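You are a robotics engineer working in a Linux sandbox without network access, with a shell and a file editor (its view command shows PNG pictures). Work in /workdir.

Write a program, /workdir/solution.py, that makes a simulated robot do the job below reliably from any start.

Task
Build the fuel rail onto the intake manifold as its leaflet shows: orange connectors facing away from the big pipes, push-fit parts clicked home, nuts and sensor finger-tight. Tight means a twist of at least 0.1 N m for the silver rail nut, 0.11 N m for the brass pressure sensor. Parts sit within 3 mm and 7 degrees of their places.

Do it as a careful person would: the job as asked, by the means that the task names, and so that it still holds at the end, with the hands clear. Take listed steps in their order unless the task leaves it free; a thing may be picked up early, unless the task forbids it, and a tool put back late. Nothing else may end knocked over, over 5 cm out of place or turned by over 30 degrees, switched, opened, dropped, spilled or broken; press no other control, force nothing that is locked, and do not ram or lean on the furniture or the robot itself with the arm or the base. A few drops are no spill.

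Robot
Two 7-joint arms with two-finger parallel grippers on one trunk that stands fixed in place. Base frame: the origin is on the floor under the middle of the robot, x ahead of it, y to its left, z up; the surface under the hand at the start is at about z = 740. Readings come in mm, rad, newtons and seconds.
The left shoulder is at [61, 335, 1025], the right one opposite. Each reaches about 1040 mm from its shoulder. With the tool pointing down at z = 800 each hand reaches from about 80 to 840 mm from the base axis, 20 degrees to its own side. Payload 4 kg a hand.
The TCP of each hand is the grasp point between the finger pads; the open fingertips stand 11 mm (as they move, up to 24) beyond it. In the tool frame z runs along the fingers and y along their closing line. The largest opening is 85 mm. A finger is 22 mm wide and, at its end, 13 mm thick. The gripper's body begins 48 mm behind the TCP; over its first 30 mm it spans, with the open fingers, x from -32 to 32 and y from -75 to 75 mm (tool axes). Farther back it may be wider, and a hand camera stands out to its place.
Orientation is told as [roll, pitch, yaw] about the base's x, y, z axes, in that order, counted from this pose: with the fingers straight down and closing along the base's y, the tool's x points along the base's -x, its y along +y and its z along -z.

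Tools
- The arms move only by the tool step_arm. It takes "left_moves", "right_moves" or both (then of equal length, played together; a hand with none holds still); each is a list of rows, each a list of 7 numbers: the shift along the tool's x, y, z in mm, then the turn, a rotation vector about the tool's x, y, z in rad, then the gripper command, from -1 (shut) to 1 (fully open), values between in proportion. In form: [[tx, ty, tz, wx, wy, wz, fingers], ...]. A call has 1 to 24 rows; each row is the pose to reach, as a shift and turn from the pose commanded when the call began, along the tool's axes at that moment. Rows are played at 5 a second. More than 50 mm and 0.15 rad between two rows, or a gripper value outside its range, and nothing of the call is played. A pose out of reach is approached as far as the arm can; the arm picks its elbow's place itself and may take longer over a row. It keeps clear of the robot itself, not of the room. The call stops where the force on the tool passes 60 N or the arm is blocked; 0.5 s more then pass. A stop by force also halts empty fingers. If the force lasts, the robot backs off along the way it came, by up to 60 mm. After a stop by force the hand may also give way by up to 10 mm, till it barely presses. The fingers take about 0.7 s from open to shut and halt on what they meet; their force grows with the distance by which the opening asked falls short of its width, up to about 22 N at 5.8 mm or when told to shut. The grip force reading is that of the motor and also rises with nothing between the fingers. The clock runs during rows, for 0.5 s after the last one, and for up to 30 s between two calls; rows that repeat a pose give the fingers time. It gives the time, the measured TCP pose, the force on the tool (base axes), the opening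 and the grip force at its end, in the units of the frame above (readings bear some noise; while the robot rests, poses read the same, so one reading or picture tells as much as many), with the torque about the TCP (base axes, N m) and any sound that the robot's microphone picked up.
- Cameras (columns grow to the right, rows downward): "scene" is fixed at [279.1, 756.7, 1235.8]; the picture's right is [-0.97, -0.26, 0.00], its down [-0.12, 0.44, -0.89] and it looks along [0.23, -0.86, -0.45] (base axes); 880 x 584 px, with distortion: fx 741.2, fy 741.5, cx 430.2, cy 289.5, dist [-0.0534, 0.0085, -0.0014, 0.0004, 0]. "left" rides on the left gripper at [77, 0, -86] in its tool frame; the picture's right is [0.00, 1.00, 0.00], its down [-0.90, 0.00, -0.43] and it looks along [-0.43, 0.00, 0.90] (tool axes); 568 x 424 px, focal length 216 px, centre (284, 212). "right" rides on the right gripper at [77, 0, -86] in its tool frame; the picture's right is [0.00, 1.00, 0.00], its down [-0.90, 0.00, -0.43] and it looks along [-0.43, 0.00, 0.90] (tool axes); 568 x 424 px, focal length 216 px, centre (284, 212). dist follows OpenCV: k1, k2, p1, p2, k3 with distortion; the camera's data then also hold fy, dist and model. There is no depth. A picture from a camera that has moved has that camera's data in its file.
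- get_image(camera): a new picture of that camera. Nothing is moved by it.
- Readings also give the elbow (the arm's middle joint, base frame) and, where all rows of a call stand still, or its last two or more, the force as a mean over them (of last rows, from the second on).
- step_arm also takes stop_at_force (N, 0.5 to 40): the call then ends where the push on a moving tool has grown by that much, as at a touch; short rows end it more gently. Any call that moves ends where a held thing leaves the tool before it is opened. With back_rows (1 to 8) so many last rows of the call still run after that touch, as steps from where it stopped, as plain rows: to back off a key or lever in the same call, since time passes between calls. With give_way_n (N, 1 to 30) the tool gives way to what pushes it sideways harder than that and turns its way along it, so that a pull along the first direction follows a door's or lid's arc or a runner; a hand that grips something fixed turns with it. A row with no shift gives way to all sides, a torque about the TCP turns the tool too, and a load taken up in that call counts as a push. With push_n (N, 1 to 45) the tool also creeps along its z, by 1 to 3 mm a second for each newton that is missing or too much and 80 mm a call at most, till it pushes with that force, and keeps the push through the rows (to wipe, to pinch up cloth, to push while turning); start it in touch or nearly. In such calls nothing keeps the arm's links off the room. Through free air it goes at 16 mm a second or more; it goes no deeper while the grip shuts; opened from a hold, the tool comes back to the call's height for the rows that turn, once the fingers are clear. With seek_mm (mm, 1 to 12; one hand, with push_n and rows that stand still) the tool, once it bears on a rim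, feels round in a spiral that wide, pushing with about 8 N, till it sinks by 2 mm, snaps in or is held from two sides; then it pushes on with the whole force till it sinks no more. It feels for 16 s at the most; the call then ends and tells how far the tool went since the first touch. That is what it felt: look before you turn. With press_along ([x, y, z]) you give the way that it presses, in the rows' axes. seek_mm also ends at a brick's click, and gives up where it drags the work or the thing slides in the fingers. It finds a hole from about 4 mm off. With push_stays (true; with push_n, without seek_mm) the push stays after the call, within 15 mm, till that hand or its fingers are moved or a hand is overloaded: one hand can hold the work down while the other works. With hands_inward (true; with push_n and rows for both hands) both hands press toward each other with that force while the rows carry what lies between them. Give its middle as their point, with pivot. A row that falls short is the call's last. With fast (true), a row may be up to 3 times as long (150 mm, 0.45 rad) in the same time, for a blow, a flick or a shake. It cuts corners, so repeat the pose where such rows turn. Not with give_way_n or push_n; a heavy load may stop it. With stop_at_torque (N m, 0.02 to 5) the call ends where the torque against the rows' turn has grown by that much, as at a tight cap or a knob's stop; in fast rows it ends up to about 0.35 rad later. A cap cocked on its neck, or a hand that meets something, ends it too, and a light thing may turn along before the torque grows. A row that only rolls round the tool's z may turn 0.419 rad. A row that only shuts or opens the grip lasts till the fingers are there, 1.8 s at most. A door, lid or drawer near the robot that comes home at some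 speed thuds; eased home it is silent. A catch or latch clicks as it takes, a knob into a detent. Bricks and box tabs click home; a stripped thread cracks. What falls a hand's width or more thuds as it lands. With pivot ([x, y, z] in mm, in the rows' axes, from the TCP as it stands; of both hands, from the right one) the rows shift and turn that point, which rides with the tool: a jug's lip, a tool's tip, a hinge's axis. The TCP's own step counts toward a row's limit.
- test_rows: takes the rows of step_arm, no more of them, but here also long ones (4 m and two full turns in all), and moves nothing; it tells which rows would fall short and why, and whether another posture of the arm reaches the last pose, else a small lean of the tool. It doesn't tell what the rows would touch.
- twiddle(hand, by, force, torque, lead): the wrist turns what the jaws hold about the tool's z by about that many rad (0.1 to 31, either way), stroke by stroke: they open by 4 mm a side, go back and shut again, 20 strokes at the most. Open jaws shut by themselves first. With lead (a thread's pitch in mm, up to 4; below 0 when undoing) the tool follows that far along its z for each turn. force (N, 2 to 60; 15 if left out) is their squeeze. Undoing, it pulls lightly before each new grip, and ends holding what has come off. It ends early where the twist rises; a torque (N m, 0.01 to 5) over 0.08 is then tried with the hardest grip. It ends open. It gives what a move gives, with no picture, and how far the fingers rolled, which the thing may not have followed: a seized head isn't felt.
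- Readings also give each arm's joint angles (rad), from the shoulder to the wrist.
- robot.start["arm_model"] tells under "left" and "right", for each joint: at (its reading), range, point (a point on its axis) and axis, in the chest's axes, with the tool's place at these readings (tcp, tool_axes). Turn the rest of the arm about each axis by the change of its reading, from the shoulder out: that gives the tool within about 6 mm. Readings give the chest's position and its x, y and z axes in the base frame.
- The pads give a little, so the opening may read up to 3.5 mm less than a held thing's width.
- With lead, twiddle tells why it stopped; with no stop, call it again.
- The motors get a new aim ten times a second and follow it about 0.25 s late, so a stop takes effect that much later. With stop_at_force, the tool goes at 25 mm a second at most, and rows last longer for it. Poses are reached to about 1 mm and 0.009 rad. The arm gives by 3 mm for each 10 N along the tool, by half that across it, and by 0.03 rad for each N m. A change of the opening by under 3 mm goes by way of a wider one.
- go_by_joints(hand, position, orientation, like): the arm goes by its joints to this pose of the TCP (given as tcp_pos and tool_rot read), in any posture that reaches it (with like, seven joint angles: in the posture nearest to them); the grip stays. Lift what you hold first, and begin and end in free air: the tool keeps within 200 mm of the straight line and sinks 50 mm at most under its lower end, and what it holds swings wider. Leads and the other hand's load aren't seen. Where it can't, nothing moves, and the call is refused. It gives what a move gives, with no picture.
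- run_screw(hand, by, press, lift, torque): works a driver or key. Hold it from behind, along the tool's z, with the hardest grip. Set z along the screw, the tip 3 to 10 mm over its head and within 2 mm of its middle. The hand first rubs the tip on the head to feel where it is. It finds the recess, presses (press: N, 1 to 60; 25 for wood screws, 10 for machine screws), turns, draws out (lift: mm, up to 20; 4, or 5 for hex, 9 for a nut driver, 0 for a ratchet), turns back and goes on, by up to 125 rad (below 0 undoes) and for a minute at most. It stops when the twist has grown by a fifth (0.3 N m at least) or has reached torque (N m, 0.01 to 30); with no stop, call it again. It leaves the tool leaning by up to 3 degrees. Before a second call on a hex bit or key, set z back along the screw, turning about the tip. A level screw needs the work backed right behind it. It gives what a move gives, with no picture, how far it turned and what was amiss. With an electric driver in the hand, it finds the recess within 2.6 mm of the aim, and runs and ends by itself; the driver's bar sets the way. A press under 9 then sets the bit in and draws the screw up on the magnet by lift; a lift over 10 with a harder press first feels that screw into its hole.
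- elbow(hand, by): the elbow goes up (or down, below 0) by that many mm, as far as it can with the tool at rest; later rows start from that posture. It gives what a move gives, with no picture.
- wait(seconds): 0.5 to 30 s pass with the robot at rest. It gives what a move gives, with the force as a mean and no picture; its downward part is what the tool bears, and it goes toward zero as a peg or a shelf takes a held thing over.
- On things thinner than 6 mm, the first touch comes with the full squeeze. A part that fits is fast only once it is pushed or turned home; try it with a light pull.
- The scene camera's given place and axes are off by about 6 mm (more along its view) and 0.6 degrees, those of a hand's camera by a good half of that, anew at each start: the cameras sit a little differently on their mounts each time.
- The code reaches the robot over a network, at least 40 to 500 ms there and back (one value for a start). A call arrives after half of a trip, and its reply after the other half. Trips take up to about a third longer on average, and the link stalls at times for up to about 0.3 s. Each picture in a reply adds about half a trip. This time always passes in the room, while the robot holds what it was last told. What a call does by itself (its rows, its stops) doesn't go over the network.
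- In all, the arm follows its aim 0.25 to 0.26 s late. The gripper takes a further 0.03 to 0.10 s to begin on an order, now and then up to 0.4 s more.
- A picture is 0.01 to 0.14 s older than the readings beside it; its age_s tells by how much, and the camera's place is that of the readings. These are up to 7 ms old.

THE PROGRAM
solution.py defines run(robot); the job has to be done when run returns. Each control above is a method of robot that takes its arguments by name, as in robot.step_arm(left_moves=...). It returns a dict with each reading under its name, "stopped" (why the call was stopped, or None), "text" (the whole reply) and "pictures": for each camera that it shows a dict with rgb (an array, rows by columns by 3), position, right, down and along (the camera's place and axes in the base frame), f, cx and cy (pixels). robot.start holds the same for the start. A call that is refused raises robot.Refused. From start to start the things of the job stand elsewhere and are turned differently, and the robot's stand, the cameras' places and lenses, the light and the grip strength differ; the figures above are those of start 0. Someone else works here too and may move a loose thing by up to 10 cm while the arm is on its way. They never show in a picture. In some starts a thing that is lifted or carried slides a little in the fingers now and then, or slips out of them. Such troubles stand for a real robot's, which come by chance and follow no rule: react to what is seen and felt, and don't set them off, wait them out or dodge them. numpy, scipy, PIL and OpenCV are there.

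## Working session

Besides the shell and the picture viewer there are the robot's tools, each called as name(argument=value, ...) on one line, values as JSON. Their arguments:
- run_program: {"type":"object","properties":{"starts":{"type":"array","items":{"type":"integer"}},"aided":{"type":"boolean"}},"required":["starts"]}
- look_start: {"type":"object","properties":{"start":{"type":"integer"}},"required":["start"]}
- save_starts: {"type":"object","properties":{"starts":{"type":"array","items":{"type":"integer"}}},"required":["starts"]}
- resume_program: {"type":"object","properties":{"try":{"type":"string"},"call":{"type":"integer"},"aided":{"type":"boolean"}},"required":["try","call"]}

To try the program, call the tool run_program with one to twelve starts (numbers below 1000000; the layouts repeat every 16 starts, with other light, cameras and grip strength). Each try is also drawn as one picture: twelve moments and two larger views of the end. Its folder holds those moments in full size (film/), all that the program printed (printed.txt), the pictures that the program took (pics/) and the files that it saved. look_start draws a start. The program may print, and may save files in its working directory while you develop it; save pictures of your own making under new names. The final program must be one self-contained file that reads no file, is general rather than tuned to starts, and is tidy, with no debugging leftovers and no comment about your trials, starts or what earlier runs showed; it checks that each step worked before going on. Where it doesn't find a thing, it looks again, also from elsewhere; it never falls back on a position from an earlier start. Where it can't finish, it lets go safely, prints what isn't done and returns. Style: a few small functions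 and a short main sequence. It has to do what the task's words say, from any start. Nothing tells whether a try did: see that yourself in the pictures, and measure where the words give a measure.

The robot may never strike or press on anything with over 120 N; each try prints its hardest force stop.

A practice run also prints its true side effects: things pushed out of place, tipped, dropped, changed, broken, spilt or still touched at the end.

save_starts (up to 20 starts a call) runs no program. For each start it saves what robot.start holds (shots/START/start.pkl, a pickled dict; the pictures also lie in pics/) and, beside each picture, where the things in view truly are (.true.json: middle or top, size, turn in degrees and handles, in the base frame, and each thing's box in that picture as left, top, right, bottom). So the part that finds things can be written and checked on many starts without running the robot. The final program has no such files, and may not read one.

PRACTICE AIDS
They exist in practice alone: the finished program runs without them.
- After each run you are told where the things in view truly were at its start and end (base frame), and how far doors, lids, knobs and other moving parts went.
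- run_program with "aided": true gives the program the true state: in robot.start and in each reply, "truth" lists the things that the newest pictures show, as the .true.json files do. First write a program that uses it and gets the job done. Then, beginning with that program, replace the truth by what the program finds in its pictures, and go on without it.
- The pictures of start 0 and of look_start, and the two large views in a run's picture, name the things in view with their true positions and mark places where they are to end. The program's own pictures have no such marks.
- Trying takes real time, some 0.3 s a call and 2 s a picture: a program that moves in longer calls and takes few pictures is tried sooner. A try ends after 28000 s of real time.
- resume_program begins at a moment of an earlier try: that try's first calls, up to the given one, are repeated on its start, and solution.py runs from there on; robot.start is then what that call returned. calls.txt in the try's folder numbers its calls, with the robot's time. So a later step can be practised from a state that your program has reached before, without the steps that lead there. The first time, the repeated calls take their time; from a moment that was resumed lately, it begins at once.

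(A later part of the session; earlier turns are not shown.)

```bash
cd /workdir && cat src/g_bench.py
```

```text
# ---------------------------------------------------------------- what lies where

RACK_VIEWS = [((-30, 45, 170), 0), ((0, 130, 150), -pi / 2), ((0, -40, 150), pi / 2), ((50, 45, 170), 0, (-0.4, 0)),
              ((-45, 45, 140), 0, (0.55, 0))]
SURVEY = {"left": [(-105, 60), (30, 60), (170, 80), (150, 250), (20, 250), (-105, 240)],
          "right": [(-105, -90), (30, -90), (170, -80), (130, -240), (20, -240), (-105, -240)]}


def pieces_of(things):
    return [piece for kind, pose in things for piece in placed(MODELS[kind], pose)]


def is_sure(kind, fit):
    """Whether a likeness is good enough; black and silver are common, so such things need more."""
    return fit > (0.4 if kind in ("grommet", "nut", "rail") else 0.3)


class Bench:
    """Keeps track of the things by looking at them with the two hands."""

    def __init__(self, robot):
        self.arms = [Arm(robot, "left"), Arm(robot, "right")]
        self.pose, self.manifold, self.loose, self.fitted = frame((420, 50, 740)), None, [], []
        self.first_views, self.first_things, self.mistakes = [], [], []
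        self.failed_grasps, self.reliefs = [], {}

    @property
    def level(self):
        return self.pose[2, 3]

    def assembly(self):
        return MANIFOLD + pieces_of(self.fitted)

    def missing(self, kind):
        """The seats for this kind that are still empty."""
        return [frame(place) for place in STEPS[kind].seats
                if all(thing.kind != kind or norm(thing.pose[:3, 3] - place) > 5 for thing in self.fitted)]

    def count(self, sound):
        return sum(arm.heard.count(sound) for arm in self.arms)

    def unclicked(self):
        """How many of the fitted push-fit parts have been heard to pop out and not to snap in again."""
        return sum(STEPS[kind].fastening == "click" for kind, _ in self.fitted) - self.count("snap") + self.count("pop")

    def is_by_seat(self, thing):
        """Whether a loose thing is stuck on its way to a seat."""
        offsets = [(inv(self.manifold @ seat) @ thing.pose)[:3, 3] for seat in self.missing(thing.kind)]
        return any(norm(offset[:2]) < 8 and offset[2] > -4 for offset in offsets)

    def is_new(self, kind, pose):
        """Whether no thing of this kind, loose or fitted, is known to be there."""
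        known = self.loose + [Thing(thing.kind, self.manifold @ thing.pose) for thing in self.fitted]
        return all(other.kind != kind or norm(middle(kind, pose) - middle(*other)) > 10 for other in known)

    def but(self, *things):
        """The loose things other than these."""
        return [other for other in self.loose if all(other is not thing for thing in things)]

    def solids(self, *without):
        """The things and the fixtures. Till the manifold is found, a block stands for it."""
        if self.manifold is None:
            return placed([*FIXTURES, block(0, 285, -260, 260, 125)], self.pose)
        return placed(FIXTURES, self.pose) + placed(self.assembly(), self.manifold) + pieces_of(self.but(*without))

    def obstacles(self, *without):
        """The solids, and the neighbours' kit where no part lies in its place."""
        points = np.vstack([apply(pose, body(kind)) for kind, pose in self.loose] + [np.zeros(3)])
        kit = [piece for piece in placed(KIT, self.pose) if clearance(points, [piece]) > -3]
        return self.solids(*without) + kit

    def relief(self):
        """What the hands keep over on their way: all that is known, and room for unseen small parts."""
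        solids = self.obstacles()
        key = np.array([piece.pose for piece in solids]).tobytes()
        if key not in self.reliefs:
            self.reliefs = {key: Relief(solids, self.level + 40, [13])}
        return self.reliefs[key]

    def travel(self, arm, goal, *load):
        """Parks the other arm, then takes this one to the goal."""
        for other in self.arms:
            if other is not arm and not other.is_parked():
                other.travel(other.home, self.relief())
        arm.travel(goal, self.relief(), *load)

    def set_fingers(self, arm, opening):
        """Changes the empty hand's opening, high enough to touch nothing."""
        if opening != arm.opening and apart(free := arm.vantage(arm.aim, self.relief()), arm.aim) > 5:
            arm.go(free, step=25)
        arm.grip(opening)

    def look_from(self, arm, poses):
        """Pictures from the poses, each raised till the hand has room, or from as near as the arm gets."""
        views = []
        for pose in poses:
            with suppress(OutOfReach):
                self.travel(arm, arm.vantage(pose, self.relief()))
            views.append(arm.look())
        return views

    def calibrate(self):
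        """Finds the rack, and measures on it the bench's pose and how each camera sits."""
        views, holes = [], [(RACK_TOP, 5.5, [(0, y) for y in RACK_HOLES])]
        for spot in ((370, 100), (440, 220), (440, -20), (300, 100)):
            views += self.look_from(self.arms[0], [tool((*spot, 1000), 0)])
            found, score = find_by_holes(holes, views, self.pose, 0, 5, np.arange(-0.5, 0.5, 0.008))
            if score > 0.6:
                break
        else:
            raise Trouble("the rack was not found")
        self.pose = found
        for arm in self.arms:
            for shift in (0, 20, -20):
                views = self.look_from(arm, [self.pose @ frame((0, shift, 0)) @ tool(*terms) for terms in RACK_VIEWS])
                mount, pose, agreement = calibrate(views, self.pose)
                log("CALIBRATED", mount[:3, 3], pstr(pose), agreement)  #DEV
                if agreement > 0.6 and norm(mount[:3, 3]) < 20:
                    break
            else:
                raise Trouble(f"the {arm.side} camera could not be calibrated")
            arm.mount, self.pose = mount, pose

    def survey(self, offset=0):
        """Looks over the whole bench and finds anew all that is not fitted yet."""
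        views = []
        for arm in sorted(self.arms, key=Arm.is_parked):
            self.set_fingers(arm, 85)
            spots = np.add(SURVEY[arm.side], offset)
            views += self.look_from(arm, [self.pose @ tool((*spot, 165), 0) for spot in spots])
        self.find_manifold(views)
        self.loose = list(filter(self.is_by_seat, self.loose))
        if self.wanted("rail"):
            self.find_rail(views)
        for kind in filter(self.wanted, ("injector", "damper", "sensor", "spacer", "cap", "grommet", "nut")):
            self.find_parts(kind, views)
        self.loose.sort(key=lambda thing: -clearance(middle(*thing), placed(MANIFOLD, self.manifold)))
        if not self.first_views:
            self.first_views, self.first_things = views, list(self.loose)
        log("SURVEY", pstr(self.manifold), *(f"\n   {k} {pstr(p)}" for k, p in self.loose))  #DEV

    def wanted(self, kind):
        """How many of this kind are neither fitted nor found."""
        return len(self.missing(kind)) - sum(thing.kind == kind for thing in self.loose)

    def fit_manifold(self, pose, views, others=()):
        return refine(self.assembly(), pose, views, np.array([2, 2, 0.2, 0.001, 0.001, 0.02]), others=others)

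    def follow_manifold(self, views, others):
        """Takes up the little that the manifold has slid; `others` may hide it in part."""
        pose, agreement = self.fit_manifold(self.manifold, views, others)
        log("  manifold", (inv(self.manifold) @ pose)[:3, 3], 1000 * rotvec(inv(self.manifold) @ pose)[2], agreement)  #DEV
        if agreement < 0.35:
            raise Trouble("the manifold is not where it was")
        self.manifold = pose

    def find_manifold(self, views):
        pose, _ = find_by_holes([(52, 18, [(x, 42) for x in BOSSES])], views, self.pose, 0)
        poses = [pose, pose @ frame((0, 84, 0), (0, 0, pi))] + [self.manifold] * (self.manifold is not None)
        pose, agreement = fittest(self.fit_manifold(pose, views) for pose in poses)
        log("manifold agreement", agreement)  #DEV
        if agreement < 0.45:
            raise Trouble("the manifold was not found")
        self.manifold = pose

    def fit_rail(self, pose, views, slack=1):
        doubt, others = slack * np.array([2, 2, 1, 0.03, 0.005, 0.02]), placed(self.assembly(), self.manifold)
        return refine(RAIL, pose, views, doubt, others=others, reaches=(6,) * (slack > 1) + (4, 3, 2, 1.5))

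    def rail_guesses(self, views):
        """Yields poses for the rail: upright on its stand or on the bench, on the studs, and any way up."""
        holes = [(20, 5.6, [(x, 0) for x in PORTS]), (9.7, 4.5, [(x, STUD_Y) for x in STUDS])]
        for height in (34, 22):
            yield find_by_holes(holes, views, self.pose, height)[0]
        for height, roll in product((0, 7, 14), (0, -0.2, 0.2)):
            yield self.manifold @ raised(self.missing("rail")[0], height) @ frame(turn=(roll, 0, 0))
        yield from search_rail(views, self.pose, self.solids())

    def find_rail(self, views):
        best = self.pose, 0
        for guess in self.rail_guesses(views):
            nearest = sorted(views, key=lambda view: norm(view.eye - guess[:3, 3]))[:6]
            best = fittest([best, self.fit_rail(guess, nearest, 4)])
            log("rail guess", pstr(guess), best[1])  #DEV
            if best[1] > 0.55:
                break
        if is_sure("rail", best[1]):
            self.loose.append(Thing("rail", best[0]))

    def locate(self, kind, spot, views, others, is_thorough=False):
        """The best pose and fit for a part at the spot, on the bench or on top of what is under it."""
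        tops = [top for piece in others if (top := corners(piece)[:, 2].max()) < spot[2] + 10
                and clearance([*spot[:2], top], [piece]) < 2]
        levels = {self.level, max(tops, default=self.level)}
        pose, fit = fittest(locate(kind, spot, views, others, level, is_thorough) for level in levels)
        return pose, fit - 0.15 * (clearance(middle(kind, pose), placed(KIT, self.pose)) < 0)

    def locate_by_seat(self, kind, seat, views, others):
        """The best pose and fit for a part at this seat, with an allowance for what the seat hides of it."""
        pose, fit = locate_by_seat(kind, self.manifold @ seat, views, others)
        return pose, fit + 0.1 * (kind == "nut")

    def credence(self, kind, pose, fit):
        """The fit, more unless the first survey saw as much there and took it for something else, less where
        a close look has found no such part, and none where one is known already."""
        def count(things):
            return sum(thing.kind == kind and norm(middle(*thing) - spot) < 12 for thing in things)

        spot, solids = middle(kind, pose), self.solids(*self.loose)
        if views := views_on(spot, self.first_views, solids)[:4]:
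            _, at_first = polish(kind, pose, views, near(spot, solids, 100), (1, 1, 1, 0.1, 0.1, 0.1))
            fit += 0.1 * (count(self.first_things) > 0 or at_first < 0.65 * fit)
        return self.is_new(kind, pose) * (fit - 0.1 * count(self.mistakes))

    def candidates(self, kind, views):
        """Yields poses and fits for this kind: from the bench's top and, once the work has begun and something
        may have fallen, from the empty seats and the tops of the rack and the manifold."""
        def is_free(spot):
            return (spot[0] > self.pose[0, 3] - 165 and clearance(spot, tried) > 6
                    and clearance(spot, solids) > (-6 if kind == "injector" else 1))

        def over(floor):
            for spots in patches(kind, views, floor):
                for spot in islice(filter(is_free, spots), 20):
                    pose, fit = self.locate(kind, spot, views, solids)
                    tried.extend(placed(PARTS[kind], pose) if fit > 0.4 else [box("", spot, (0, 0, 0))])
                    yield pose, fit

        solids, floor = self.solids(), floor_plan(self.pose, 0)
        tried = pieces_of(thing for thing in self.loose if thing.kind == kind)
        yield from over(floor)
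        if not self.first_views:
            return
        seated = [self.locate_by_seat(kind, seat, views, solids) for seat in self.missing(kind)]
        yield from sorted(seated, key=lambda found: -found[1])
        bulky = placed(FIXTURES[:1], self.pose) + placed(self.assembly(), self.manifold)
        floor[..., 2] += Relief(bulky, self.level, [3]).lack(floor.reshape(-1, 3)).reshape(floor.shape[:2]) - 3
        yield from over(floor)

    def find_parts(self, kind, views):
        """Adds the best likenesses of this kind to the loose things, as many as are still wanted."""
        found = []
        for pose, fit in self.candidates(kind, views):
            log("  candidate", kind, pstr(inv(self.pose) @ pose), fit) if fit > 0.22 else 0  #DEV
            found.append((pose, self.credence(kind, pose, fit)))
            if sum(is_sure(kind, fit - 0.12) for _, fit in found) >= self.wanted(kind):
                break
        for pose, fit in sorted(found, key=lambda found: -found[1]):
            if is_sure(kind, fit) and self.wanted(kind) and self.is_new(kind, pose):
                self.loose.append(Thing(kind, pose))
                log("  found", kind, fit)  #DEV

    def close_views(self, arm, spot, yaw):
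        """Three pictures of the spot from near by, with the camera on a side that sees it."""
        def trio(index):
            above = tool((*spot[:2], max(spot[2] + 55, self.level + 80)), yaws[index])
            return [arm.vantage(above @ frame(shift), relief) for shift in ((0, -60, 0), (0, 60, 0), (30, 0, 0))]

        def drawback(index):
            return sum(2 * hidden(spot[None], apply(pose, CAMERA), solids)[0] + (pose[2, 3] - spot[2]) / 150 - 0.35
                       for pose in trio(index))

        yaws, relief = yaw + TURNS[::3], self.relief()
        solids = [piece for piece in near(spot, self.solids(), 150) if clearance(spot, [piece]) > 4]
        twists = abs(wrap(yaws - arm.bearing(tool(spot, 0))))
        return self.look_from(arm, trio(cheapest(0.3 * abs(wrap(yaws - yaw)) + 9 * (twists > 2.6), drawback)[0]))

    def recognise(self, thing, views):
        """The thing's pose and fit in these views; it is sought afresh unless it is where it was."""
        kind, others = thing.kind, self.solids(thing)
        if kind == "rail":
            return fittest(self.fit_rail(thing.pose, views, slack) for slack in (1, 4))
        spot = apply(thing.pose, PARTS[kind][0].pose[:3, 3])
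        turn = 0.003 if kind != "injector" and abs(thing.pose[2, 2]) > 0.999 else 0.1
        pose, fit = polish(kind, thing.pose, views, near(spot, others, 100), (2, 2, 1, turn, turn, 0.2))
        if fit > 0.6:
            return pose, fit
        if self.is_by_seat(thing):
            seat = min(self.missing(kind), key=lambda seat: apart(self.manifold @ seat, thing.pose))
            return fittest([(pose, fit), self.locate_by_seat(kind, seat, views, others)])
        return fittest([(pose, fit - 0.01), self.locate(kind, spot, views, others, True)])

    def examine(self, thing, arm, yaw):
        """Looks closely at a loose thing and its neighbours; returns the thing as it truly lies."""
        spot = middle(*thing)
        views = self.close_views(arm, spot, yaw)
        pose, fit = self.recognise(thing, views)
        if fit < 0.5:
            views += self.close_views(arm, spot, heading(arm.pose) + pi)
            pose, fit = self.recognise(thing, views)
        log("EXAMINE", thing.kind, pstr(thing.pose), "->", pstr(pose), fit)  #DEV
        self.loose = self.but(thing)
        if not is_sure(thing.kind, fit):
            self.mistakes.append(thing)
            raise Trouble(f"no {thing.kind} lies where one was seen")
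        self.loose.append(Thing(thing.kind, pose))
        for index, other in enumerate(self.loose[:-1]):
            if other.kind != "rail" and clearance(spot, pieces_of([other])) < 30:
                pose, fit = self.recognise(other, views)
                self.loose[index] = Thing(other.kind, pose) if fit > 0.4 else other
                log("  neighbour", other.kind, pstr(other.pose), "->", pstr(pose), fit)  #DEV
        return self.loose[-1]

    def inspect(self, arm, kind, seat):
        """Looks for a thing on its seat, from more sides for an injector's turn or if it is not plainly there.
        Adds it to the loose things as it is found, and tells whether it sits as it should."""
        def sight(views, heights):
            self.follow_manifold(views, pieces_of([thing]))
            poses, others = (raised(self.manifold @ seat, height) for height in heights), self.solids(thing)
            pose, fit = fittest(self.fit_rail(pose, views) if kind == "rail" else
                                polish(kind, pose, views, others, (0.4, 0.4, 2, 0.03, 0.03, 0.2)) for pose in poses)
            off = inv(self.manifold @ seat) @ pose
            log("CHECK", kind, len(views), pstr(off), fit, self.unclicked())  #DEV
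            slant = norm(rotvec(off)) if kind in KEYED else tilt(off)
            return pose, fit > 0.25 and norm(off[:3, 3]) < 2.5 and slant < 0.075

        thing = Thing(kind, self.manifold @ seat)
        self.loose.append(thing)
        pose, sits = sight([arm.look()], [0])
        if not sits or kind == "injector":
            views = self.close_views(arm, middle(*thing), np.arctan2(-self.manifold[1, 1], -self.manifold[0, 1]))
            pose, sits = sight(views, range(0, STEPS[kind].entry + 3, 3))
        self.loose[-1] = Thing(kind, pose)
        return sits
```

```bash
cd /workdir && cat src/e_arm.py src/f_plan.py
```

```text
# ---------------------------------------------------------------- the arms

NO_LOAD = np.empty((0, 3))


def tool(at, yaw, lean=(0, 0)):
    """A tool pose: fingers down, camera towards `yaw`, then the wrist leant towards x and y."""
    return frame(at, (-lean[1], lean[0], 0)) @ frame(turn=(0, 0, yaw)) @ frame(turn=(pi, 0, 0))


def heading(poses):
    camera = poses[..., :2, 0] + poses[..., :2, 2] * poses[..., 2, :1] / (1.000001 - poses[..., 2, 2:3])
    return np.arctan2(camera[..., 1], camera[..., 0])


def tool_terms(pose):
    """The arguments of tool() for this pose, in one row."""
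    return np.r_[pose[:3, 3], heading(pose), -pose[:2, 2] * (pi - tilt(pose)) / (norm(pose[:2, 2]) + 1e-12)]


@cache
def hand_skin(*widths):
    """Points all over the hand at these openings."""
    return np.vstack([skin(model[part], gap)[:, :3] for model in map(hand_model, widths)
                      for part, gap in ((slice(4), 2.5), (slice(4, 12), 5), (slice(12, None), 10))])


class Arm:
    HAND, POSTURE = 310, [-0.45, 0.12, 0, 1.68, 0, 1.34, 0.47]

    def __init__(self, robot, side):
        self.robot, self.side, self.sign = robot, side, 1 if side == "left" else -1
        self.shoulder = np.array([60, 335 * self.sign, 1025])
        self.home = tool((380, 490 * self.sign, 1060), 0)
        self.mount, self.opening, self.heard = np.eye(4), 85, ""
        self.note(robot.start)

    def note(self, reply, aim=None):
        """Takes in a reply. The aim that rows count from is drawn towards the pose measured."""
        def reading(name):
            return reply[f"{self.side}_{name}"]

        self.pose = frame(reading("tcp_pos"))
        turn = Rotation.from_euler("xyz", reading("tool_rot")) * Rotation.from_euler("y", pi)
        self.pose[:3, :3] = turn.as_matrix()
        self.width, self.joints = reading("gripper_width"), reading("joint angles")
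        self.heard += str(reply.get("heard"))
        if aim is None or reply["stopped"] or "out of reach" in reply["text"] or apart(aim, self.pose) > 6:
            self.aim = self.pose
        else:
            error = inv(aim) @ self.pose
            self.aim = aim @ frame(0.3 * error[:3, 3], 0.3 * rotvec(error))
        log_reply(self, reply)  #DEV
        return reply

    def call(self, control, **arguments):
        try:
            return control(**arguments)
        except self.robot.Refused as refusal:
            raise Trouble(f"the robot refused: {refusal}") from refusal

    def is_parked(self):
        return apart(self.pose, self.home) < 15

    def is_holding(self):
        return self.opening == 0 and self.width > 4

    def stretch(self, poses):
        """From the shoulder to the wrist."""
        return poses[..., :3, 3] - self.HAND * poses[..., :3, 2] - self.shoulder

    def bearing(self, poses):
        return np.arctan2(self.stretch(poses)[..., 1], self.stretch(poses)[..., 0])

    def strain(self, poses):
        """How awkward poses are for this arm; infinite where they are out of reach."""
        length, bearing = norm(self.stretch(poses), axis=-1), self.bearing(poses)
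        twist = abs(wrap(heading(poses) - bearing))
        within = (length > 300) & (length < 710) & (bearing * self.sign > -1.2)
        within &= twist < 2.75 - 0.4 * (pi - tilt(poses))
        return np.where(within, 0.04 * twist ** 2 + ((length - 480) / 400) ** 2 + ((length - 500) / 260) ** 4, np.inf)

    def eased(self, pose):
        """The pose, with the wrist leant towards the shoulder as far as the arm's length asks."""
        for _ in range(30):
            if norm(self.stretch(pose)) < 718:
                break
            axis = np.cross(pose[:3, 2], self.stretch(pose))
            pose = pose @ frame(turn=0.015 * axis @ pose[:3, :3] / norm(axis))
        return pose

    def path(self, goals, step):
        """Poses from here through the goals in straight lines, turning the way the wrist allows."""
        def unwound(pose, middle):
            terms = tool_terms(pose)
            terms[3] = middle + wrap(terms[3] - middle)
            return terms

        path = [unwound(self.aim, self.bearing(self.aim) - self.sign * self.joints[6])]
        for goal in map(self.eased, goals):
            change = unwound(goal, self.bearing(goal)) - path[-1]
            count = int(max(norm(change[:3]) / step, (abs(change[3]) + norm(change[4:])) / 0.13)) + 1
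            path += list(np.linspace(path[-1], path[-1] + change, count + 1)[1:])
        return [tool(terms[:3], terms[3], terms[4:]) for terms in path[1:]]

    def play(self, poses, **options):
        steps = [inv(self.aim) @ pose for pose in poses]
        rows = [[*map(float, (*step[:3, 3], *rotvec(step), self.opening / 42.5 - 1))] for step in steps]
        return self.note(self.call(self.robot.step_arm, **{f"{self.side}_moves": rows}, **options), poses[-1])

    def go(self, *goals, step=45, **options):
        """Moves through the goals; returns why it stopped early, if it did."""
        path = self.path(goals, step)
        for first in range(0, len(path), 24):
            reply = self.play(path[first:first + 24], **options)
            if reply["stopped"] or "out of reach" in reply["text"]:
                return reply["stopped"] or "out of reach"

    def feel(self, goal, force, step=5):
        """Moves slowly till the push grows by this force; returns how far above the goal it ends."""
        stopped = self.go(goal, step=step, stop_at_force=force)
        if stopped and "force" not in stopped:
            raise Trouble(stopped)
        return self.pose[2, 3] - goal[2, 3]

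    def vantage(self, pose, relief, load=NO_LOAD):
        """The pose, raised till the hand, at any opening, and its load have room."""
        pose = self.eased(pose)
        return raised(pose, relief.lack(apply(pose, np.vstack([hand_skin(0, 40, 85), load]))).max(initial=0))

    def travel(self, goal, relief, load=NO_LOAD):
        """Goes up, across and down to the goal, as low as the relief allows for the hand and its load.
        The hand crosses upright, since a leaning one may flip the wrist over."""
        points = np.vstack([hand_skin(round(self.width)), load])
        for is_retry in (False, True):
            if is_retry or not (len(load) or -1.4 < self.joints[2] < 0.8):
                self.unwind()
            way = [self.aim, goal]
            if apart(*way) > 60 or norm(rotvec(inv(self.aim) @ goal)) > 0.2:
                way[1:1] = [tool(pose[:3, 3], heading(pose)) for pose in way if tilt(pose) < pi - 0.25]
            height = max(pose[2, 3] + relief.lack(apply(pose, points)).max() for pose in self.path(way, 15))
            way = [raised(pose, max(height - pose[2, 3], 0)) for pose in way] + [goal]
            turns = [pose for last, pose in zip([self.aim, *way], way) if norm(pose - last) > 0.05]
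            stopped = self.go(*np.repeat(turns, 2, 0), step=25 if is_retry or len(load) else 45)
            if stopped and stopped != "out of reach":
                raise Trouble(f"the {self.side} hand did not get through: {stopped}")
            if apart(self.pose, goal) < 6:
                return
        raise OutOfReach(f"the {self.side} hand fell short")

    def unwind(self):
        """Goes home and takes the usual posture there, with the elbow up and the wrist bent down."""
        log("UNWIND", self.side, self.joints)  #DEV
        self.go(raised(self.aim, self.home[2, 3] - self.aim[2, 3]))
        self.go(self.home)
        self.note(self.call(self.robot.go_by_joints, hand=self.side, position=self.home[:3, 3].tolist(),
                            orientation=[0, 0, pi], like=self.POSTURE))

    def grip(self, opening):
        if opening != self.opening:
            self.opening, aim = opening, self.aim
            self.play([aim])
            self.aim = aim

    def twiddle(self, angle):
        """Screws on what is between the fingers; tells whether it came tight."""
        reply = self.note(self.call(self.robot.twiddle, hand=self.side, by=angle, lead=PITCH, torque=TIGHT))
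        self.opening = self.width
        return "torque asked for" in str(reply["stopped"])

    def look(self):
        reply = self.robot.get_image(camera=self.side)
        picture, self.heard = reply["pictures"][self.side], self.heard + str(reply.get("heard"))
        reply.get("heard") and log("  HEARD IN LOOK", reply["heard"])  #DEV
        log_view(self, picture)  #DEV
        return View(picture, self.mount, placed(hand_model(self.width), self.pose))


# ---------------------------------------------------------------- planning grasps

Thing = namedtuple("Thing", "kind pose")
Move = namedtuple("Move", "arm hold width goal tightness")
TURNS = np.arange(24) * pi / 12
SPUN = frames("z", TURNS[:, None])
SPARE, TOUCHING, BACK = 8, 20, frame((0, 0, -35))


def is_toppled(thing):
    return thing.kind == "rail" and tilt(thing.pose) > 0.3


def awkwardness(tools, thing):
    """The cost of a hand's slant; infinite if it leans too far or closes too steeply for the thing."""
    lean, cant, most = pi - tilt(tools), abs(tools[..., 2, 1]), 0.8 if is_toppled(thing) else 0.55
    return np.where((lean < 1.1) & (cant < most), 0.5 * lean + 0.4 * lean ** 2 + 2 * cant, np.inf)


def before(pose, by=25):
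    """From where the fingers slide in to a grasp: as nearly from above as the plane of the pads allows."""
    way = pose[2, :3] * (1, 0, 1)
    return pose @ frame(by * way / norm(way))


def cheapest(costs, surcharge):
    """The index with about the least cost plus surcharge, or None, and that sum. Works out few surcharges."""
    best, least = None, TOUCHING
    for index in np.argsort(costs):
        if costs[index] + 0.1 >= least:
            break
        if (total := costs[index] + surcharge(index)) < least:
            best, least = index, total
    return best, least


def even_terms(thing):
    """Evenly spaced grasps, as rows of: which grip, spin round it, lean, and shift along and into the pads."""
    rows = []
    for rank, (spot, _, _, spins) in enumerate(GRIPS[thing.kind]):
        x, y = (thing.pose @ spot)[2, :2]
        rows += product([rank], spins or np.arctan2(y, x) + TURNS, TURNS, (0, -6, 6), [0])
    rows = np.array(rows)
    if is_toppled(thing):
        rows = np.vstack([rows[rows[:, 3] == 0] + step for step in product([0], (-0.09, 0, 0.09), [0], [0], (0, -5))])
    return rows[grasps(thing, rows)[2] < np.inf]


def grasps(thing, terms):
    """For rows of terms: the tool's poses in the thing's frame, the widths and the costs."""
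    rank, spin, lean, along, into = terms.T
    spots, widths, depths = (np.array([grip[k] for grip in GRIPS[thing.kind]])[rank.astype(int)] for k in range(3))
    holds = spots @ frames("ZYX", np.c_[spin, lean, pi + 0 * spin])
    holds[:, :3, 3] += along[:, None] * holds[:, :3, 0] + (into + depths - fingertip(widths))[:, None] * holds[:, :3, 2]
    return holds, widths, awkwardness(thing.pose @ holds, thing) + 0.3 * rank + 0.06 * np.hypot(along, into)


def rough_grasps(thing):
    """Grasps from above across a part's middle, whichever way it lies; given as by grasps()."""
    spot, leans, found = middle(*thing), (0, -0.2, 0.2, -0.45, 0.45), []
    for yaw, *lean, along, depth in product(TURNS, leans, leans, (0, -7, 7), (5, 2)):
        hold = inv(thing.pose) @ tool(spot, yaw, lean)
        x, y, z = apply(inv(hold), body(thing.kind)).T
        across = y[(abs(x - along) < 12) & (z < depth + 1)]
        width = min(2 * round(np.ptp(across) / 2 + 0.3), 76)
        hold = hold @ frame((along, (across.min() + across.max()) / 2, depth - fingertip(width)))
        found.append((hold, width, awkwardness(thing.pose @ hold, thing) + 0.06 * (abs(along) + width - 2 * depth)))
    return map(np.array, zip(*found))


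class Planner:
    """Finds grasps that keep the hand clear of the solids, both where a thing is and where it goes."""

    def __init__(self, bench, solids):
        self.arms, self.failed = bench.arms, bench.failed_grasps
        self.relief, self.known = Relief(solids, bench.level, (0, 1, 2, 3, 5)), {}

    def tightness(self, pose, width):
        """The cost of the lack of room round the open hand; over TOUCHING by how much of it would touch."""
        key = (*np.round(pose[:3] * [50, 50, 50, 3]).flat, width)
            for stride in (15, 1):
                lack = self.relief.lack(apply(pose, hand_skin(min(width + SPARE, 85))[::stride]))
                if lack[0].max() > 0:
                    break
            touch = (stride * lack[0].clip(0, 4).sum()) ** 0.5 / 4
            self.known[key] = TOUCHING + touch if touch else (1.5, 0.8, 0.4, 0.2, 0)[(lack[1:].max(1) < 0).sum()]

    def pick_cost(self, thing, hold, width):
        """The tightness of a grasp and of the way in to it, and more if one like it has just failed."""
        pose = thing.pose @ hold
        cost = self.tightness(pose, width)
        if cost < TOUCHING and abs(pose[2, 1]) > 0.05:
            cost = max(cost, self.tightness(before(pose), width))
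        fouls = cost < TOUCHING and clearance(apply(inv(hold), body(thing.kind)), hand_model(width)[:6]) < -0.7
        alike = np.array([pose[:3, 1] @ failed[:3, 1] for failed in self.failed if apart(pose, failed) < 25])
        return cost + TOUCHING * fouls + (2 * alike ** 8 + alike ** 7).sum()

    def difficulty(self, thing, terms):
        """The cost of the best of these grasps."""
        holds, widths, costs = grasps(thing, terms)
        return cheapest(costs, lambda k: self.pick_cost(thing, holds[k], widths[k]))[1]

    def options(self, thing):
        """Yields the terms of the even grasps if they will do, then with others bred from them."""
        brood = [even_terms(thing)]
        if is_toppled(thing) or thing.kind in PARTS and self.difficulty(thing, brood[0]) < 0.75:
            yield brood[0]
        has_spins = np.array([bool(grip[3]) for grip in GRIPS[thing.kind]])
        for size in (1, 1, 0.7, 0.7, 0.5, 0.3):
            costs = [cost + (cost < np.inf and self.pick_cost(thing, hold, width))
                     for hold, width, cost in zip(*grasps(thing, brood[-1]))]
            ranked, ranks = brood[-1][np.argsort(costs)], range(len(has_spins))
            terms = np.vstack([ranked[ranked[:, 0] == rank][:40 // len(ranks)] for rank in ranks]).repeat(10, 0)
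            steps = size * DICE.normal(0, (0, 0.1, 0.1, 2, 2), terms.shape)
            steps[has_spins[terms[:, 0].astype(int)], 1] = 0
            brood.append((terms + steps).clip((0, -99, -99, -8.5, -3), (9, 99, 99, 8.5, 8)))
        yield np.vstack(brood)

    def move(self, thing, terms, goals):
        """The easiest move of the thing to one of the goals by a grasp with some of these terms, or None."""
        firm = FIRM if thing.kind in PARTS else 1
        terms = terms[(terms[:, 0] < firm) | (abs(tilt(goals[0]) - tilt(thing.pose)) < 0.6)]
        return self.move_by(thing, *grasps(thing, terms), goals) if len(terms) else None

    def move_by(self, thing, holds, widths, costs, goals):
        @cache
        def at_start(pick):
            return self.pick_cost(thing, holds[pick], widths[pick])

        def at_both_ends(index):
            _, pick, goal = np.unravel_index(index, totals.shape)
            if at_start(pick) >= TOUCHING:
                return TOUCHING
            return at_start(pick) + max(self.tightness(ends[pick, goal] @ way, widths[pick]) for way in (frame(), BACK))

        ends = np.array(goals) @ holds[:, None]
        totals = np.array([(costs + arm.strain(thing.pose @ holds) + 0.1 * arm.is_parked())[:, None]
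                           + awkwardness(ends, thing) + 0.5 * arm.strain(raised(ends, 30)) for arm in self.arms])
        best, _ = cheapest(totals.ravel(), at_both_ends)
        if best is not None:
            side, pick, goal = np.unravel_index(best, totals.shape)
            return Move(self.arms[side], holds[pick], widths[pick], goals[goal], at_start(pick))
```

```bash
cd /workdir && cat src/b_models.py src/d_parts.py
```

```text
# ---------------------------------------------------------------- the things

# The manifold's and the rail's x runs along them, their y towards the big pipes.
BOSSES, STUDS, NIPPLES, PORTS, STUD_Y = (-144, -48, 48, 144), (-96, 96), (-152, 152), (-40, 35), 34
MANIFOLD = [box("silver", (0, 26, 4), (368, 88, 8)),
            *(rod("silver", 14, 8, 28, x, bore=9.7) for x in BOSSES),
            *(rod("silver", 22, 8, 52, x, 42, bore=18) for x in BOSSES),
            *(rod("silver", 9.5, 8, 65, x, STUD_Y) for x in STUDS),
            *(rod("silver", 4, 65, 125, x, STUD_Y) for x in STUDS)]
RAIL = [*placed([rod("steel", 10, -167, 167)], frame(turn=(0, pi / 2, 0))),
        *(rod("steel", 10.7, -22, -6, x) for x in BOSSES),
        *(rod("steel", 10, 5, 20, x, bore=5.6) for x in PORTS),
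        *(rod("steel", 3.9, 8, 30, x) for x in NIPPLES),
        *(box("steel", (x, 23, 8), (22, 46, 3.4)) for x in STUDS),
        *(rod("steel", 4.5, 9.5, 9.8, x, STUD_Y) for x in STUDS)]
# The rolls at which a toppled rail rests: on its tabs, upside down and on its back. Let go at one of
# the second set, it comes to rest upright or on its tabs.
TOPPLED_ROLLS, RIGHTING_ROLLS = (-0.63, -2.69, pi / 2), (0, 0.4, -0.63, -1, -1.35)
# The bench's frame lies on its top, under the rack, with x towards the wall.
RACK_HOLES, RACK_TOP = (-85.2, -25.3, 27.8, 77.8, 127.8, 177.8), 27
RACK = [rod("silver", 5.5, RACK_TOP - 0.1, RACK_TOP, 0, y) for y in RACK_HOLES]
# Rack, rail stand, ledge and leaflets; then the stations to the left and right, and their small kit.
FIXTURES = [block(-14, 14, -111, 201, RACK_TOP), block(178, 202, -167, 173, 4),
            *(rod("", 6, 4, 24, 190, y) for y in (-141, 147)), *(rod("", 4, 4, 40, 210, y) for y in (-93, 99)),
            *(block(202, 218, y - 10, y + 10, 4) for y in (-93, 99)),
            block(285, 400, -700, 700, 81), box("", (420, 0, 220), (100, 1400, 400), (0, 0.4, 0)),
            block(-80, -49, 368, 600, 45), rod("", 55, 0, 55, 100, 450),
            block(88, 211, -280, -252, 35), rod("", 7, 35, 85, 110, -266), rod("", 10, 35, 132, 187, -266),
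            block(66, 237, -520, -318, 10), block(78, 230, -500, -337, 79), block(137, 163, -337, -316, 36),
            block(100, 235, -480, -370, 210), *(rod("", 14, 0, 44, 2, y) for y in (-267, -320, -374))]
KIT = [rod("", 23, 0, 14, 89, 305), rod("", 13, 0, 17, 0, 308), rod("", 6, 0, 20, -66, 308),
       *(rod("", 7, 0, 12, -74, y) for y in (-266, -312, -359))]
# The pale strips round the mat.
BORDERS = [block(-400, -115, -700, 700, 1), block(275, 285, -700, 700, 1),
           block(-115, 275, 212, 240, 1), block(-115, 275, -235, -210, 1)]

# A small part's z runs from its foot to its top, as it sits when fitted.
PARTS = {
    "spacer": [rod("brown", 9, 0, 40, bore=4.7)],
    "grommet": [rod("black", 8.75, 0, 15, bore=5.3)],
    "injector": [box("orange", (0, -13.1, 49.8), (12.3, 17.4, 9.6), (-0.44, 0, 0)), rod("silver", 4.75, 0, 22),
                 rod("silver", 8.5, 22, 38), rod("black", 8.5, 38, 60), rod("black", 5, 60, 76),
                 rod("green", 6, 69.5, 72.5), box("black", (0, -21, 53.5), (9.4, 0.4, 6), (-0.44, 0, 0))],
    "nut": [rod("silver", 7, 2, 11, bore=4), rod("silver", 8.5, 0, 2)],
    "damper": [rod("red", 15, 12.5, 29), rod("red", 17, 20.5, 23.5), rod("silver", 4.7, 0, 9.3),
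               rod("red", 9, 10, 32)._replace(has_edges=False), rod("red", 3, 9.3, 33)._replace(has_edges=False)],
    "sensor": [rod("brass", 12, 9, 20), rod("brass", 4.7, 0, 9), rod("black", 9, 20, 32),
               rod("black", 7, 32, 41, bore=5)],
    "cap": [rod("yellow", 8, 16, 18), rod("yellow", 6.5, 0, 16, bore=4)]}
MODELS = {"manifold": MANIFOLD, "rail": RAIL, **PARTS}
# The slants at which a part comes to rest, and the patches that give it away: colour, radius, height.
RESTS = {"spacer": (0, pi / 2), "grommet": (0, pi / 2), "injector": (0, pi / 2), "nut": (0, pi, 1.7),
         "damper": (0, pi, 1.4), "sensor": (0, pi, 1.75), "cap": (0, pi, 1.5)}
PATCHES = {"spacer": [("brown", 9, 30), ("brown", 9, 12)], "grommet": [("black", 9, 10)], "nut": [("silver", 7, 8)],
           "injector": [("orange", 6, 11), ("orange", 6, 53), ("black", 9, 16)], "damper": [("red", 15, 20)],
           "sensor": [("brass", 11, 16), ("black", 8, 32)], "cap": [("yellow", 8, 12)]}
# Ranges of hue (degrees), saturation and value, once the picture is balanced on the blue mat.
COLOURS = {"brown": (5, 25, 0.35, 1, 25, 200), "red": (-12, 7, 0.38, 1, 60, 255),
           "orange": (14, 30, 0.45, 1, 95, 255), "brass": (35, 50, 0.32, 1, 40, 255),
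           "yellow": (50, 66, 0.36, 1, 70, 255), "green": (125, 165, 0.4, 1, 40, 255),
           "black": (-180, 180, 0, 1, 0, 92), "silver": (-180, 180, 0, 0.17, 85, 255)}


def grip(height, width, depth=5, x=0, turn=(0, 0, 0), spins=()):
    """A round stretch for the pads: its frame, its width, and how far the tips reach past it."""
    return frame((x, 0, height), turn), width, depth, spins


def endwise(length):
    return grip(length / 2, length, turn=(pi / 2, 0, 0), spins=(0, pi))


# The best grips come first. Beyond the first FIRM ones, the part would swing if it were turned up.
FIRM = 3
GRIPS = {"spacer": [grip(28, 18), grip(18, 18), endwise(40)], "grommet": [grip(13.5, 18), grip(9, 18), endwise(15)],
         "cap": [grip(16, 16), endwise(18)], "nut": [grip(8.5, 15), endwise(11)], "damper": [grip(21, 34), endwise(33)],
         "sensor": [grip(16, 25), grip(28, 18), endwise(41)],
         "injector": [grip(50, 17, spins=(-pi / 2, pi / 2)), grip(30, 17), endwise(76), grip(73, 12), grip(9, 10)],
         "rail": [grip(0, 20, 10, -2, (0, pi / 2, 0)), *(grip(16, 20, x=x) for x in PORTS)]}

# The leaflet's steps in order. For each kind: its seats on the manifold, how far above its seat it first
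# meets its mate, below what height it has surely gone in, by how much it is lowered a row, and what holds it.
Step = namedtuple("Step", "seats entry inside pace fastening")
STEPS = {"spacer": Step([(x, STUD_Y, 65) for x in STUDS], 61, 4, 2.5, "weight"),
         "grommet": Step([(x, 0, 21) for x in BOSSES], 7, 3.7, 1.5, "weight"),
         "injector": Step([(x, 0, 14) for x in BOSSES], 22, 10, 1.5, "click"),
         "rail": Step([(0, 0, 100.5)], 21, 3, 0.8, "weight"),
         "nut": Step([(x, STUD_Y, 109.5) for x in STUDS], 17, 13, 1.5, "thread"),
         "damper": Step([(PORTS[0], 0, 111.5)], 9, 5, 1.5, "click"),
         "sensor": Step([(PORTS[1], 0, 111)], 10, 6.5, 1.5, "thread"),
         "cap": Step([(x, 0, 114.5) for x in NIPPLES], 17, 8, 1.5, "click")}
KEYED, PITCH, TIGHT = ("injector", "rail"), 1.25, 0.18


@cache
def body(kind):
    """Points all over a thing, in its own frame."""
    return skin(MODELS[kind], 3 if kind in PARTS else 6)[:, :3]


def middle(kind, pose):
    return apply(pose, (0, 0, (body(kind)[:, 2].min() + body(kind)[:, 2].max()) / 2))


CAMERA = (77, 0, -86)


@cache
def hand_model(width):
    """The hand in its tool frame: pads, fingers, knuckles, outer links, the fingers' ribs, body, wrist and camera."""
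    tip, side = fingertip(width), width / 2
    pair = [((0, side + 3.5, tip - 19), (22, 7, 38)), ((0, side + 6.5, tip - 24), (21, 13, 38)),
            ((0, side + 14, tip - 52), (38, 32, 30)), ((0, 52, -70), (34, 48, 72)),
            ((0, side + 16, 2.3 * tip - 56), (10, 10, 16)), ((0, side + 29, 2.3 * tip - 70), (10, 18, 20))]
    return [*(box("black", np.multiply(at, (1, s, 1)), size) for at, size in pair for s in (-1, 1)),
            box("black", (0, 0, -70), (60, 80, 50)), box("black", (-42, 0, -100), (26, 36, 44)),
            rod("black", 47, -340, -95), box("black", (72, 0, -147), (80, 48, 134)),
            box("black", (55, 0, -155), (60, 92, 34))]


def fingertip(width):
    """How far the fingertips stand beyond the TCP at this opening."""
    return 24 - 0.93 * (57 - np.sqrt(57 ** 2 - (width / 2 - 5) ** 2))


# ---------------------------------------------------------------- things known by their colours

DICE = np.random.default_rng(0)
DIRECTIONS = Rotation.random(200, DICE).apply([0, 0, 1])
CONNECTOR = np.array([point for point in skin(PARTS["injector"], 1.5) if point[6] == 0])


class Likeness:
    """Tells how well the colours in pictures fit a kind of part at given poses."""

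    def __init__(self, kind):
        model, self.groups = MODELS[kind], []
        points, grown = DICE.permutation(skin(model, 1.2)), [piece._replace(half=piece.half + 1.4) for piece in model]
        colours = np.array([model[int(number)].colour for number in points[:, 6]])
        shares = {name: np.mean(colours == name) ** 0.4 for name in sorted(set(colours))}
        for name, share in shares.items():
            share /= sum(shares.values())
            on, normal = np.hsplit(points[colours == name][:int(200 * share), :6], 2)
            around = on + 2.2 * normal
            shown = np.array([(normal @ way).clip(0) * ~hidden(on + 0.1 * normal, 1e4 * way, model)
                              for way in DIRECTIONS])
            beside = np.array([~hidden(around - 200 * way, 1e4 * way, grown) for way in DIRECTIONS])
            shown, beside = (seen / (seen.sum(1, keepdims=True) + 1) for seen in (shown, beside))
            weights, unseen = np.c_[shown, -0.6 * beside] * share / 255, share * (1 - shown.sum(1)) / 2
            self.groups.append((name, np.float32(np.vstack([on, around]).T), np.float32(weights), unseen))

    def __call__(self, poses, views):
        total = 0
        for view in views:
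            seen, (column, row) = np.float32(inv(view.pose) @ poses), view.centre.tolist()
            way = (np.einsum("nij,ni->nj", seen[:, :3, :3], seen[:, :3, 3]) @ DIRECTIONS.T).argmin(1)
            for name, points, weights, unseen in self.groups:
                x, y, z = (seen[:, :3, :3] @ points + seen[:, :3, 3:]).transpose(1, 0, 2)
                scale = view.focal / np.maximum(z, 5)
                pixels = np.stack([x * scale + column, y * scale + row], -1)
                total += (sample(view.colours[name], pixels) * weights[way]).sum(1) + unseen[way]
        return total / len(views)


likeness = cache(Likeness)


def resting(kind, places, level):
    """Poses that touch the level, from rows of: x and y of the first piece, yaw, slant and roll."""
    poses = frames("ZYZ", places[:, 2:])
    poses[:, :2, 3] = places[:, :2] - poses[:, :2, :3] @ MODELS[kind][0].pose[:3, 3]
    poses[:, 2, 3] = level - (poses[:, 2, :3] @ body(kind).T).min(1) + 5 * (kind == "injector") * poses[:, 2, 2] ** 8
    return poses


def search(kind, spot, views, level):
    """Poses near the spot whose colours fit: the best at each slant of rest, and the best that lean on
    something. Each comes with whether it leans."""
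    long, rests = kind == "injector", RESTS[kind]
    starts = np.array([(group, *spot[:2], yaw, slant, roll) for group, slant in enumerate([*rests, 0.6, 1.35, 1.8, 2.4])
                       for yaw in np.arange(0, 2 * pi, 0.4 if long else 0.8) for roll in (0, pi)[:1 + long]])
    group, x = starts[:, 0], starts[:, 1:]
    for size, kept in zip((1, 0.8, 0.7, 0.6, 0.5, 0.4, 0.3, 0.25, 0.2, 0.1), (8, 5, 3, 2, 2, 2, 1, 1, 1, 1)):
        steps = DICE.normal(0, size * np.array([5, 5, 0.3, 0.3, 0.5 * long]), (24, *x.shape))
        steps *= DICE.random(steps.shape) < 0.7
        steps[0], steps[:, group < len(rests), 3:] = 0, 0
        fits = likeness(kind)(resting(kind, (x + steps).reshape(-1, 5), level), views).reshape(24, -1)
        x, fits = (x + steps)[fits.argmax(0), np.arange(len(x))], fits.max(0)
        order, least = np.argsort(-fits), fits.max() - 0.15 - 0.4 * size
        keep = [k for g in set(group) for k in order[group[order] == g][:kept] if fits[k] > least]
        x, fits, group = x[keep], fits[keep], group[keep]
        if fits.max() < 0.4 - 0.25 * size:
            return []
    return list(zip(resting(kind, x, level), group >= len(rests)))


def best_roll(pose, views):
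    """An injector's pose, turned round its axis till the connector best covers what is orange."""
    poses, score = pose @ frames("z", np.arange(0, 2 * pi, 0.02)[:, None]), 0
    points, normals = (CONNECTOR[:, k:k + 3] @ poses[:, :3, :3].transpose(0, 2, 1) for k in (0, 3))
    points += pose[:3, 3]
    for view in views:
        pixels, rays = view.project(points), view.eye - points
        areas = (normals * rays).sum(2).clip(0) / norm(rays, axis=2) ** 3 * sample(view.clear, pixels)
        areas[areas > 0] *= ~hidden(points[areas > 0], view.eye, placed(PARTS["injector"][3:6], pose))
        score += (areas * (sample(np.maximum(view.colours["orange"], view.colours["brown"]), pixels) - 127.0)).sum(1)
    return poses[np.argmax(score)]


def polish(kind, pose, views, others, doubt):
    """Refines a part's pose; returns it with how well both its edges and its colours fit."""
    def rolled(pose):
        return best_roll(pose, views) if kind == "injector" and tilt(pose) < 0.5 else pose

    about = frame(middle(kind, pose))
    pose, agreement = refine(PARTS[kind], rolled(pose), views, np.array(doubt), about, others, (2.5, 1.5, 1.5))
    pose = rolled(pose)
    if kind in ("spacer", "grommet") and pose[2, 2] < 0:
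        pose = pose @ frame((0, 0, body(kind)[:, 2].max()), (pi, 0, 0))
    return pose, agreement * likeness(kind)(pose[None], views)[0].clip(0) ** 0.5


def fittest(found):
    """Of pairs of a pose and its fit, the best."""
    return max(found, key=lambda pair: pair[1])


def views_on(spot, views, others):
    """The views that show the spot, the nearest ones with a free sight first."""
    around = spot + 12 * np.array([(0, 0, 0), (1, 0, 0), (-1, 0, 0), (0, 1, 0), (0, -1, 0)])
    return sorted((view for view in views if sample(view.clear, view.project(around)[None]).all()),
                  key=lambda view: norm(view.eye - spot) + 200 * hidden(spot[None], view.eye, others)[0])


def locate(kind, spot, views, others, level, is_thorough=False):
    """The best pose for a part of this kind at the spot, and its fit."""
    def judged(pose, leans):
        turn = 0.15 if leans or kind == "injector" else 0.003
        pose, fit = polish(kind, pose, views, others, (2, 2, 1 if turn > 0.1 else 0.4, turn, turn, 0.15))
        points = apply(pose, body(kind)[body(kind)[:, 2] > 25 * (kind == "injector")])
        sunk, covered = -clearance(points, others), hidden(points, spot + (0, 0, 1000), others).mean()
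        oddness = leans * (0.16 if abs(pose[2, 2]) > 0.97 else 0.06) + 0.04 * (tilt(pose) > 2.5)
        return pose, fit - oddness - 0.05 * max(sunk - 2, 0) - 0.3 * covered

    if not (views := views_on(spot, views, others)):
        return frame(spot), 0
    views, jolts = (views, 150) if is_thorough else (views[:4], 0)
    sights = [spot + share * (view.eye - spot) for view in views for share in (0, 0.2, 0.4)]
    others = near([*sights, (*spot[:2], level)], others, 50)
    upright = [(resting(kind, np.array([(*spot[:2], 0, 0, 0)]), level)[0], False)] * (kind != "injector")
    best = fittest([(frame(spot), 0), *(judged(*start) for start in upright + search(kind, spot, views, level))])
    for size in np.linspace(1, 0.2, jolts):
        if 0.15 < best[1] < 0.55:
            about = frame(middle(kind, best[0]))
            pose = about @ frame(*DICE.normal(0, size * np.array([[2.5], [0.7]]), (2, 3))) @ inv(about) @ best[0]
            best = fittest([best, judged(raised(pose, level - apply(pose, body(kind))[:, 2].min()), True)])
    return best


def locate_by_seat(kind, seat, views, others):
    """The best pose and fit for a part that stands in or on its seat, or, if a grommet, sits cocked in it."""
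    spot = middle(kind, seat)
    if not (views := views_on(spot, views, others)[:4]):
        return seat, 0
    starts = [(raised(seat, height), (0.4, 0.4, 2, 0.03, 0.03, 0.2)) for height in range(0, STEPS[kind].entry + 3, 3)]
    for angle in np.arange(8 * (kind == "grommet")) * pi / 4:
        cock = frame(spot + (0, 0, 2.5), 0.45 * np.array([np.cos(angle), np.sin(angle), 0]))
        starts.append((cock @ frame(-spot) @ seat, (1, 1, 1, 0.15, 0.15, 0.2)))
    return fittest(polish(kind, pose, views, near(spot, others, 100), doubt) for pose, doubt in starts)


def patches(kind, views, floor):
    """For each telling colour of the part, the spots over the floor's points where it shows in about
    that size, the clearest first."""
    for colour, radius, height in PATCHES[kind]:
        plan, total, count = floor + np.float32([0, 0, height]), 0, 1e-20
        for view in views:
            pixels = view.project(plan)
            weight = sample(view.clear, pixels) * (((plan - np.float32(view.eye))[..., :2] ** 2).sum(2) + 4e4) ** -2
            total, count = total + sample(view.colours[colour], pixels) * weight / 255, count + weight
        heat, wide = (cv2.GaussianBlur(total / count, (0, 0), k * radius) for k in (0.7, 1.6))
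        if kind == "nut":
            heat += 0.6 * hole_map(views, floor + np.float32([0, 0, 11]), 4)
        yield peaks(heat - 0.8 * wide, plan, 0.1 if colour in ("black", "silver") else 0.04)


def unexplained_silver(view, solids):
    """For each pixel: above 0 where it shows silver that none of the solids accounts for, below 0 where
    it shows none."""
    pixels = np.mgrid[2:view.rgb.shape[1]:4, 2:view.rgb.shape[0]:4].T
    ends = apply(view.pose, 900 * np.dstack([(pixels - view.centre) / view.focal, np.ones(pixels.shape[:2])]))
    known = hidden(ends.reshape(-1, 3), view.eye, [piece._replace(half=piece.half + 3) for piece in solids])
    most = np.float32(np.where(known, 40, 255)).reshape(pixels.shape[:2]).repeat(4, 0).repeat(4, 1)
    return view.clear * np.minimum(view.colours["silver"] * np.float32(1.5) - 127, most)


def search_rail(views, bench, solids):
    """Poses for a rail that may lie any way up on the solids; each is the best of its sort by colour."""
    def lying(rows):
        poses = frames("ZYX", rows[:, 2:])
        poses[:, :2, 3] = rows[:, :2] + bench[:2, 3]
        points = some @ poses[:, :3, :3].transpose(0, 2, 1) + poses[:, None, :3, 3]
        poses[:, 2, 3] = np.sort(relief.lack(points.reshape(-1, 3)).reshape(len(rows), -1))[:, -6]
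        return poses

    for view in views:
        view.colours["steel"] = unexplained_silver(view, solids + placed(BORDERS, bench))
    relief, some = Relief(solids, bench[2, 3], [0]), DICE.permutation(body("rail"))[:400]
    rows = DICE.uniform((-100, -150, -pi, -0.2, -pi), (280, 150, pi, 0.2, pi), (8000, 5))
    for size, kept in zip(np.geomspace(2, 0.1, 12), (100, 60, 40, *[30] * 6, 25, 20, 16)):
        rows = rows[np.argsort(-likeness("rail")(lying(rows), views))]
        sorts = np.c_[rows[:, :2], rows[:, 2::2] % (2 * pi)] // (50, 300, 0.8, 0.5)
        best = rows[np.sort(np.unique(sorts, axis=0, return_index=True)[1])[:kept]]
        steps = DICE.normal(0, size * np.array([8, 15, 0.1, 0.03, 0.4]), (30, *best.shape))
        steps *= DICE.random(steps.shape) < 0.6
        steps[0], steps[1:6, :, 2], steps[1:6, :, 4] = 0, pi, DICE.uniform(-pi, pi, (5, len(best)))
        rows = (best + steps).reshape(-1, 5)
    return lying(best)
```

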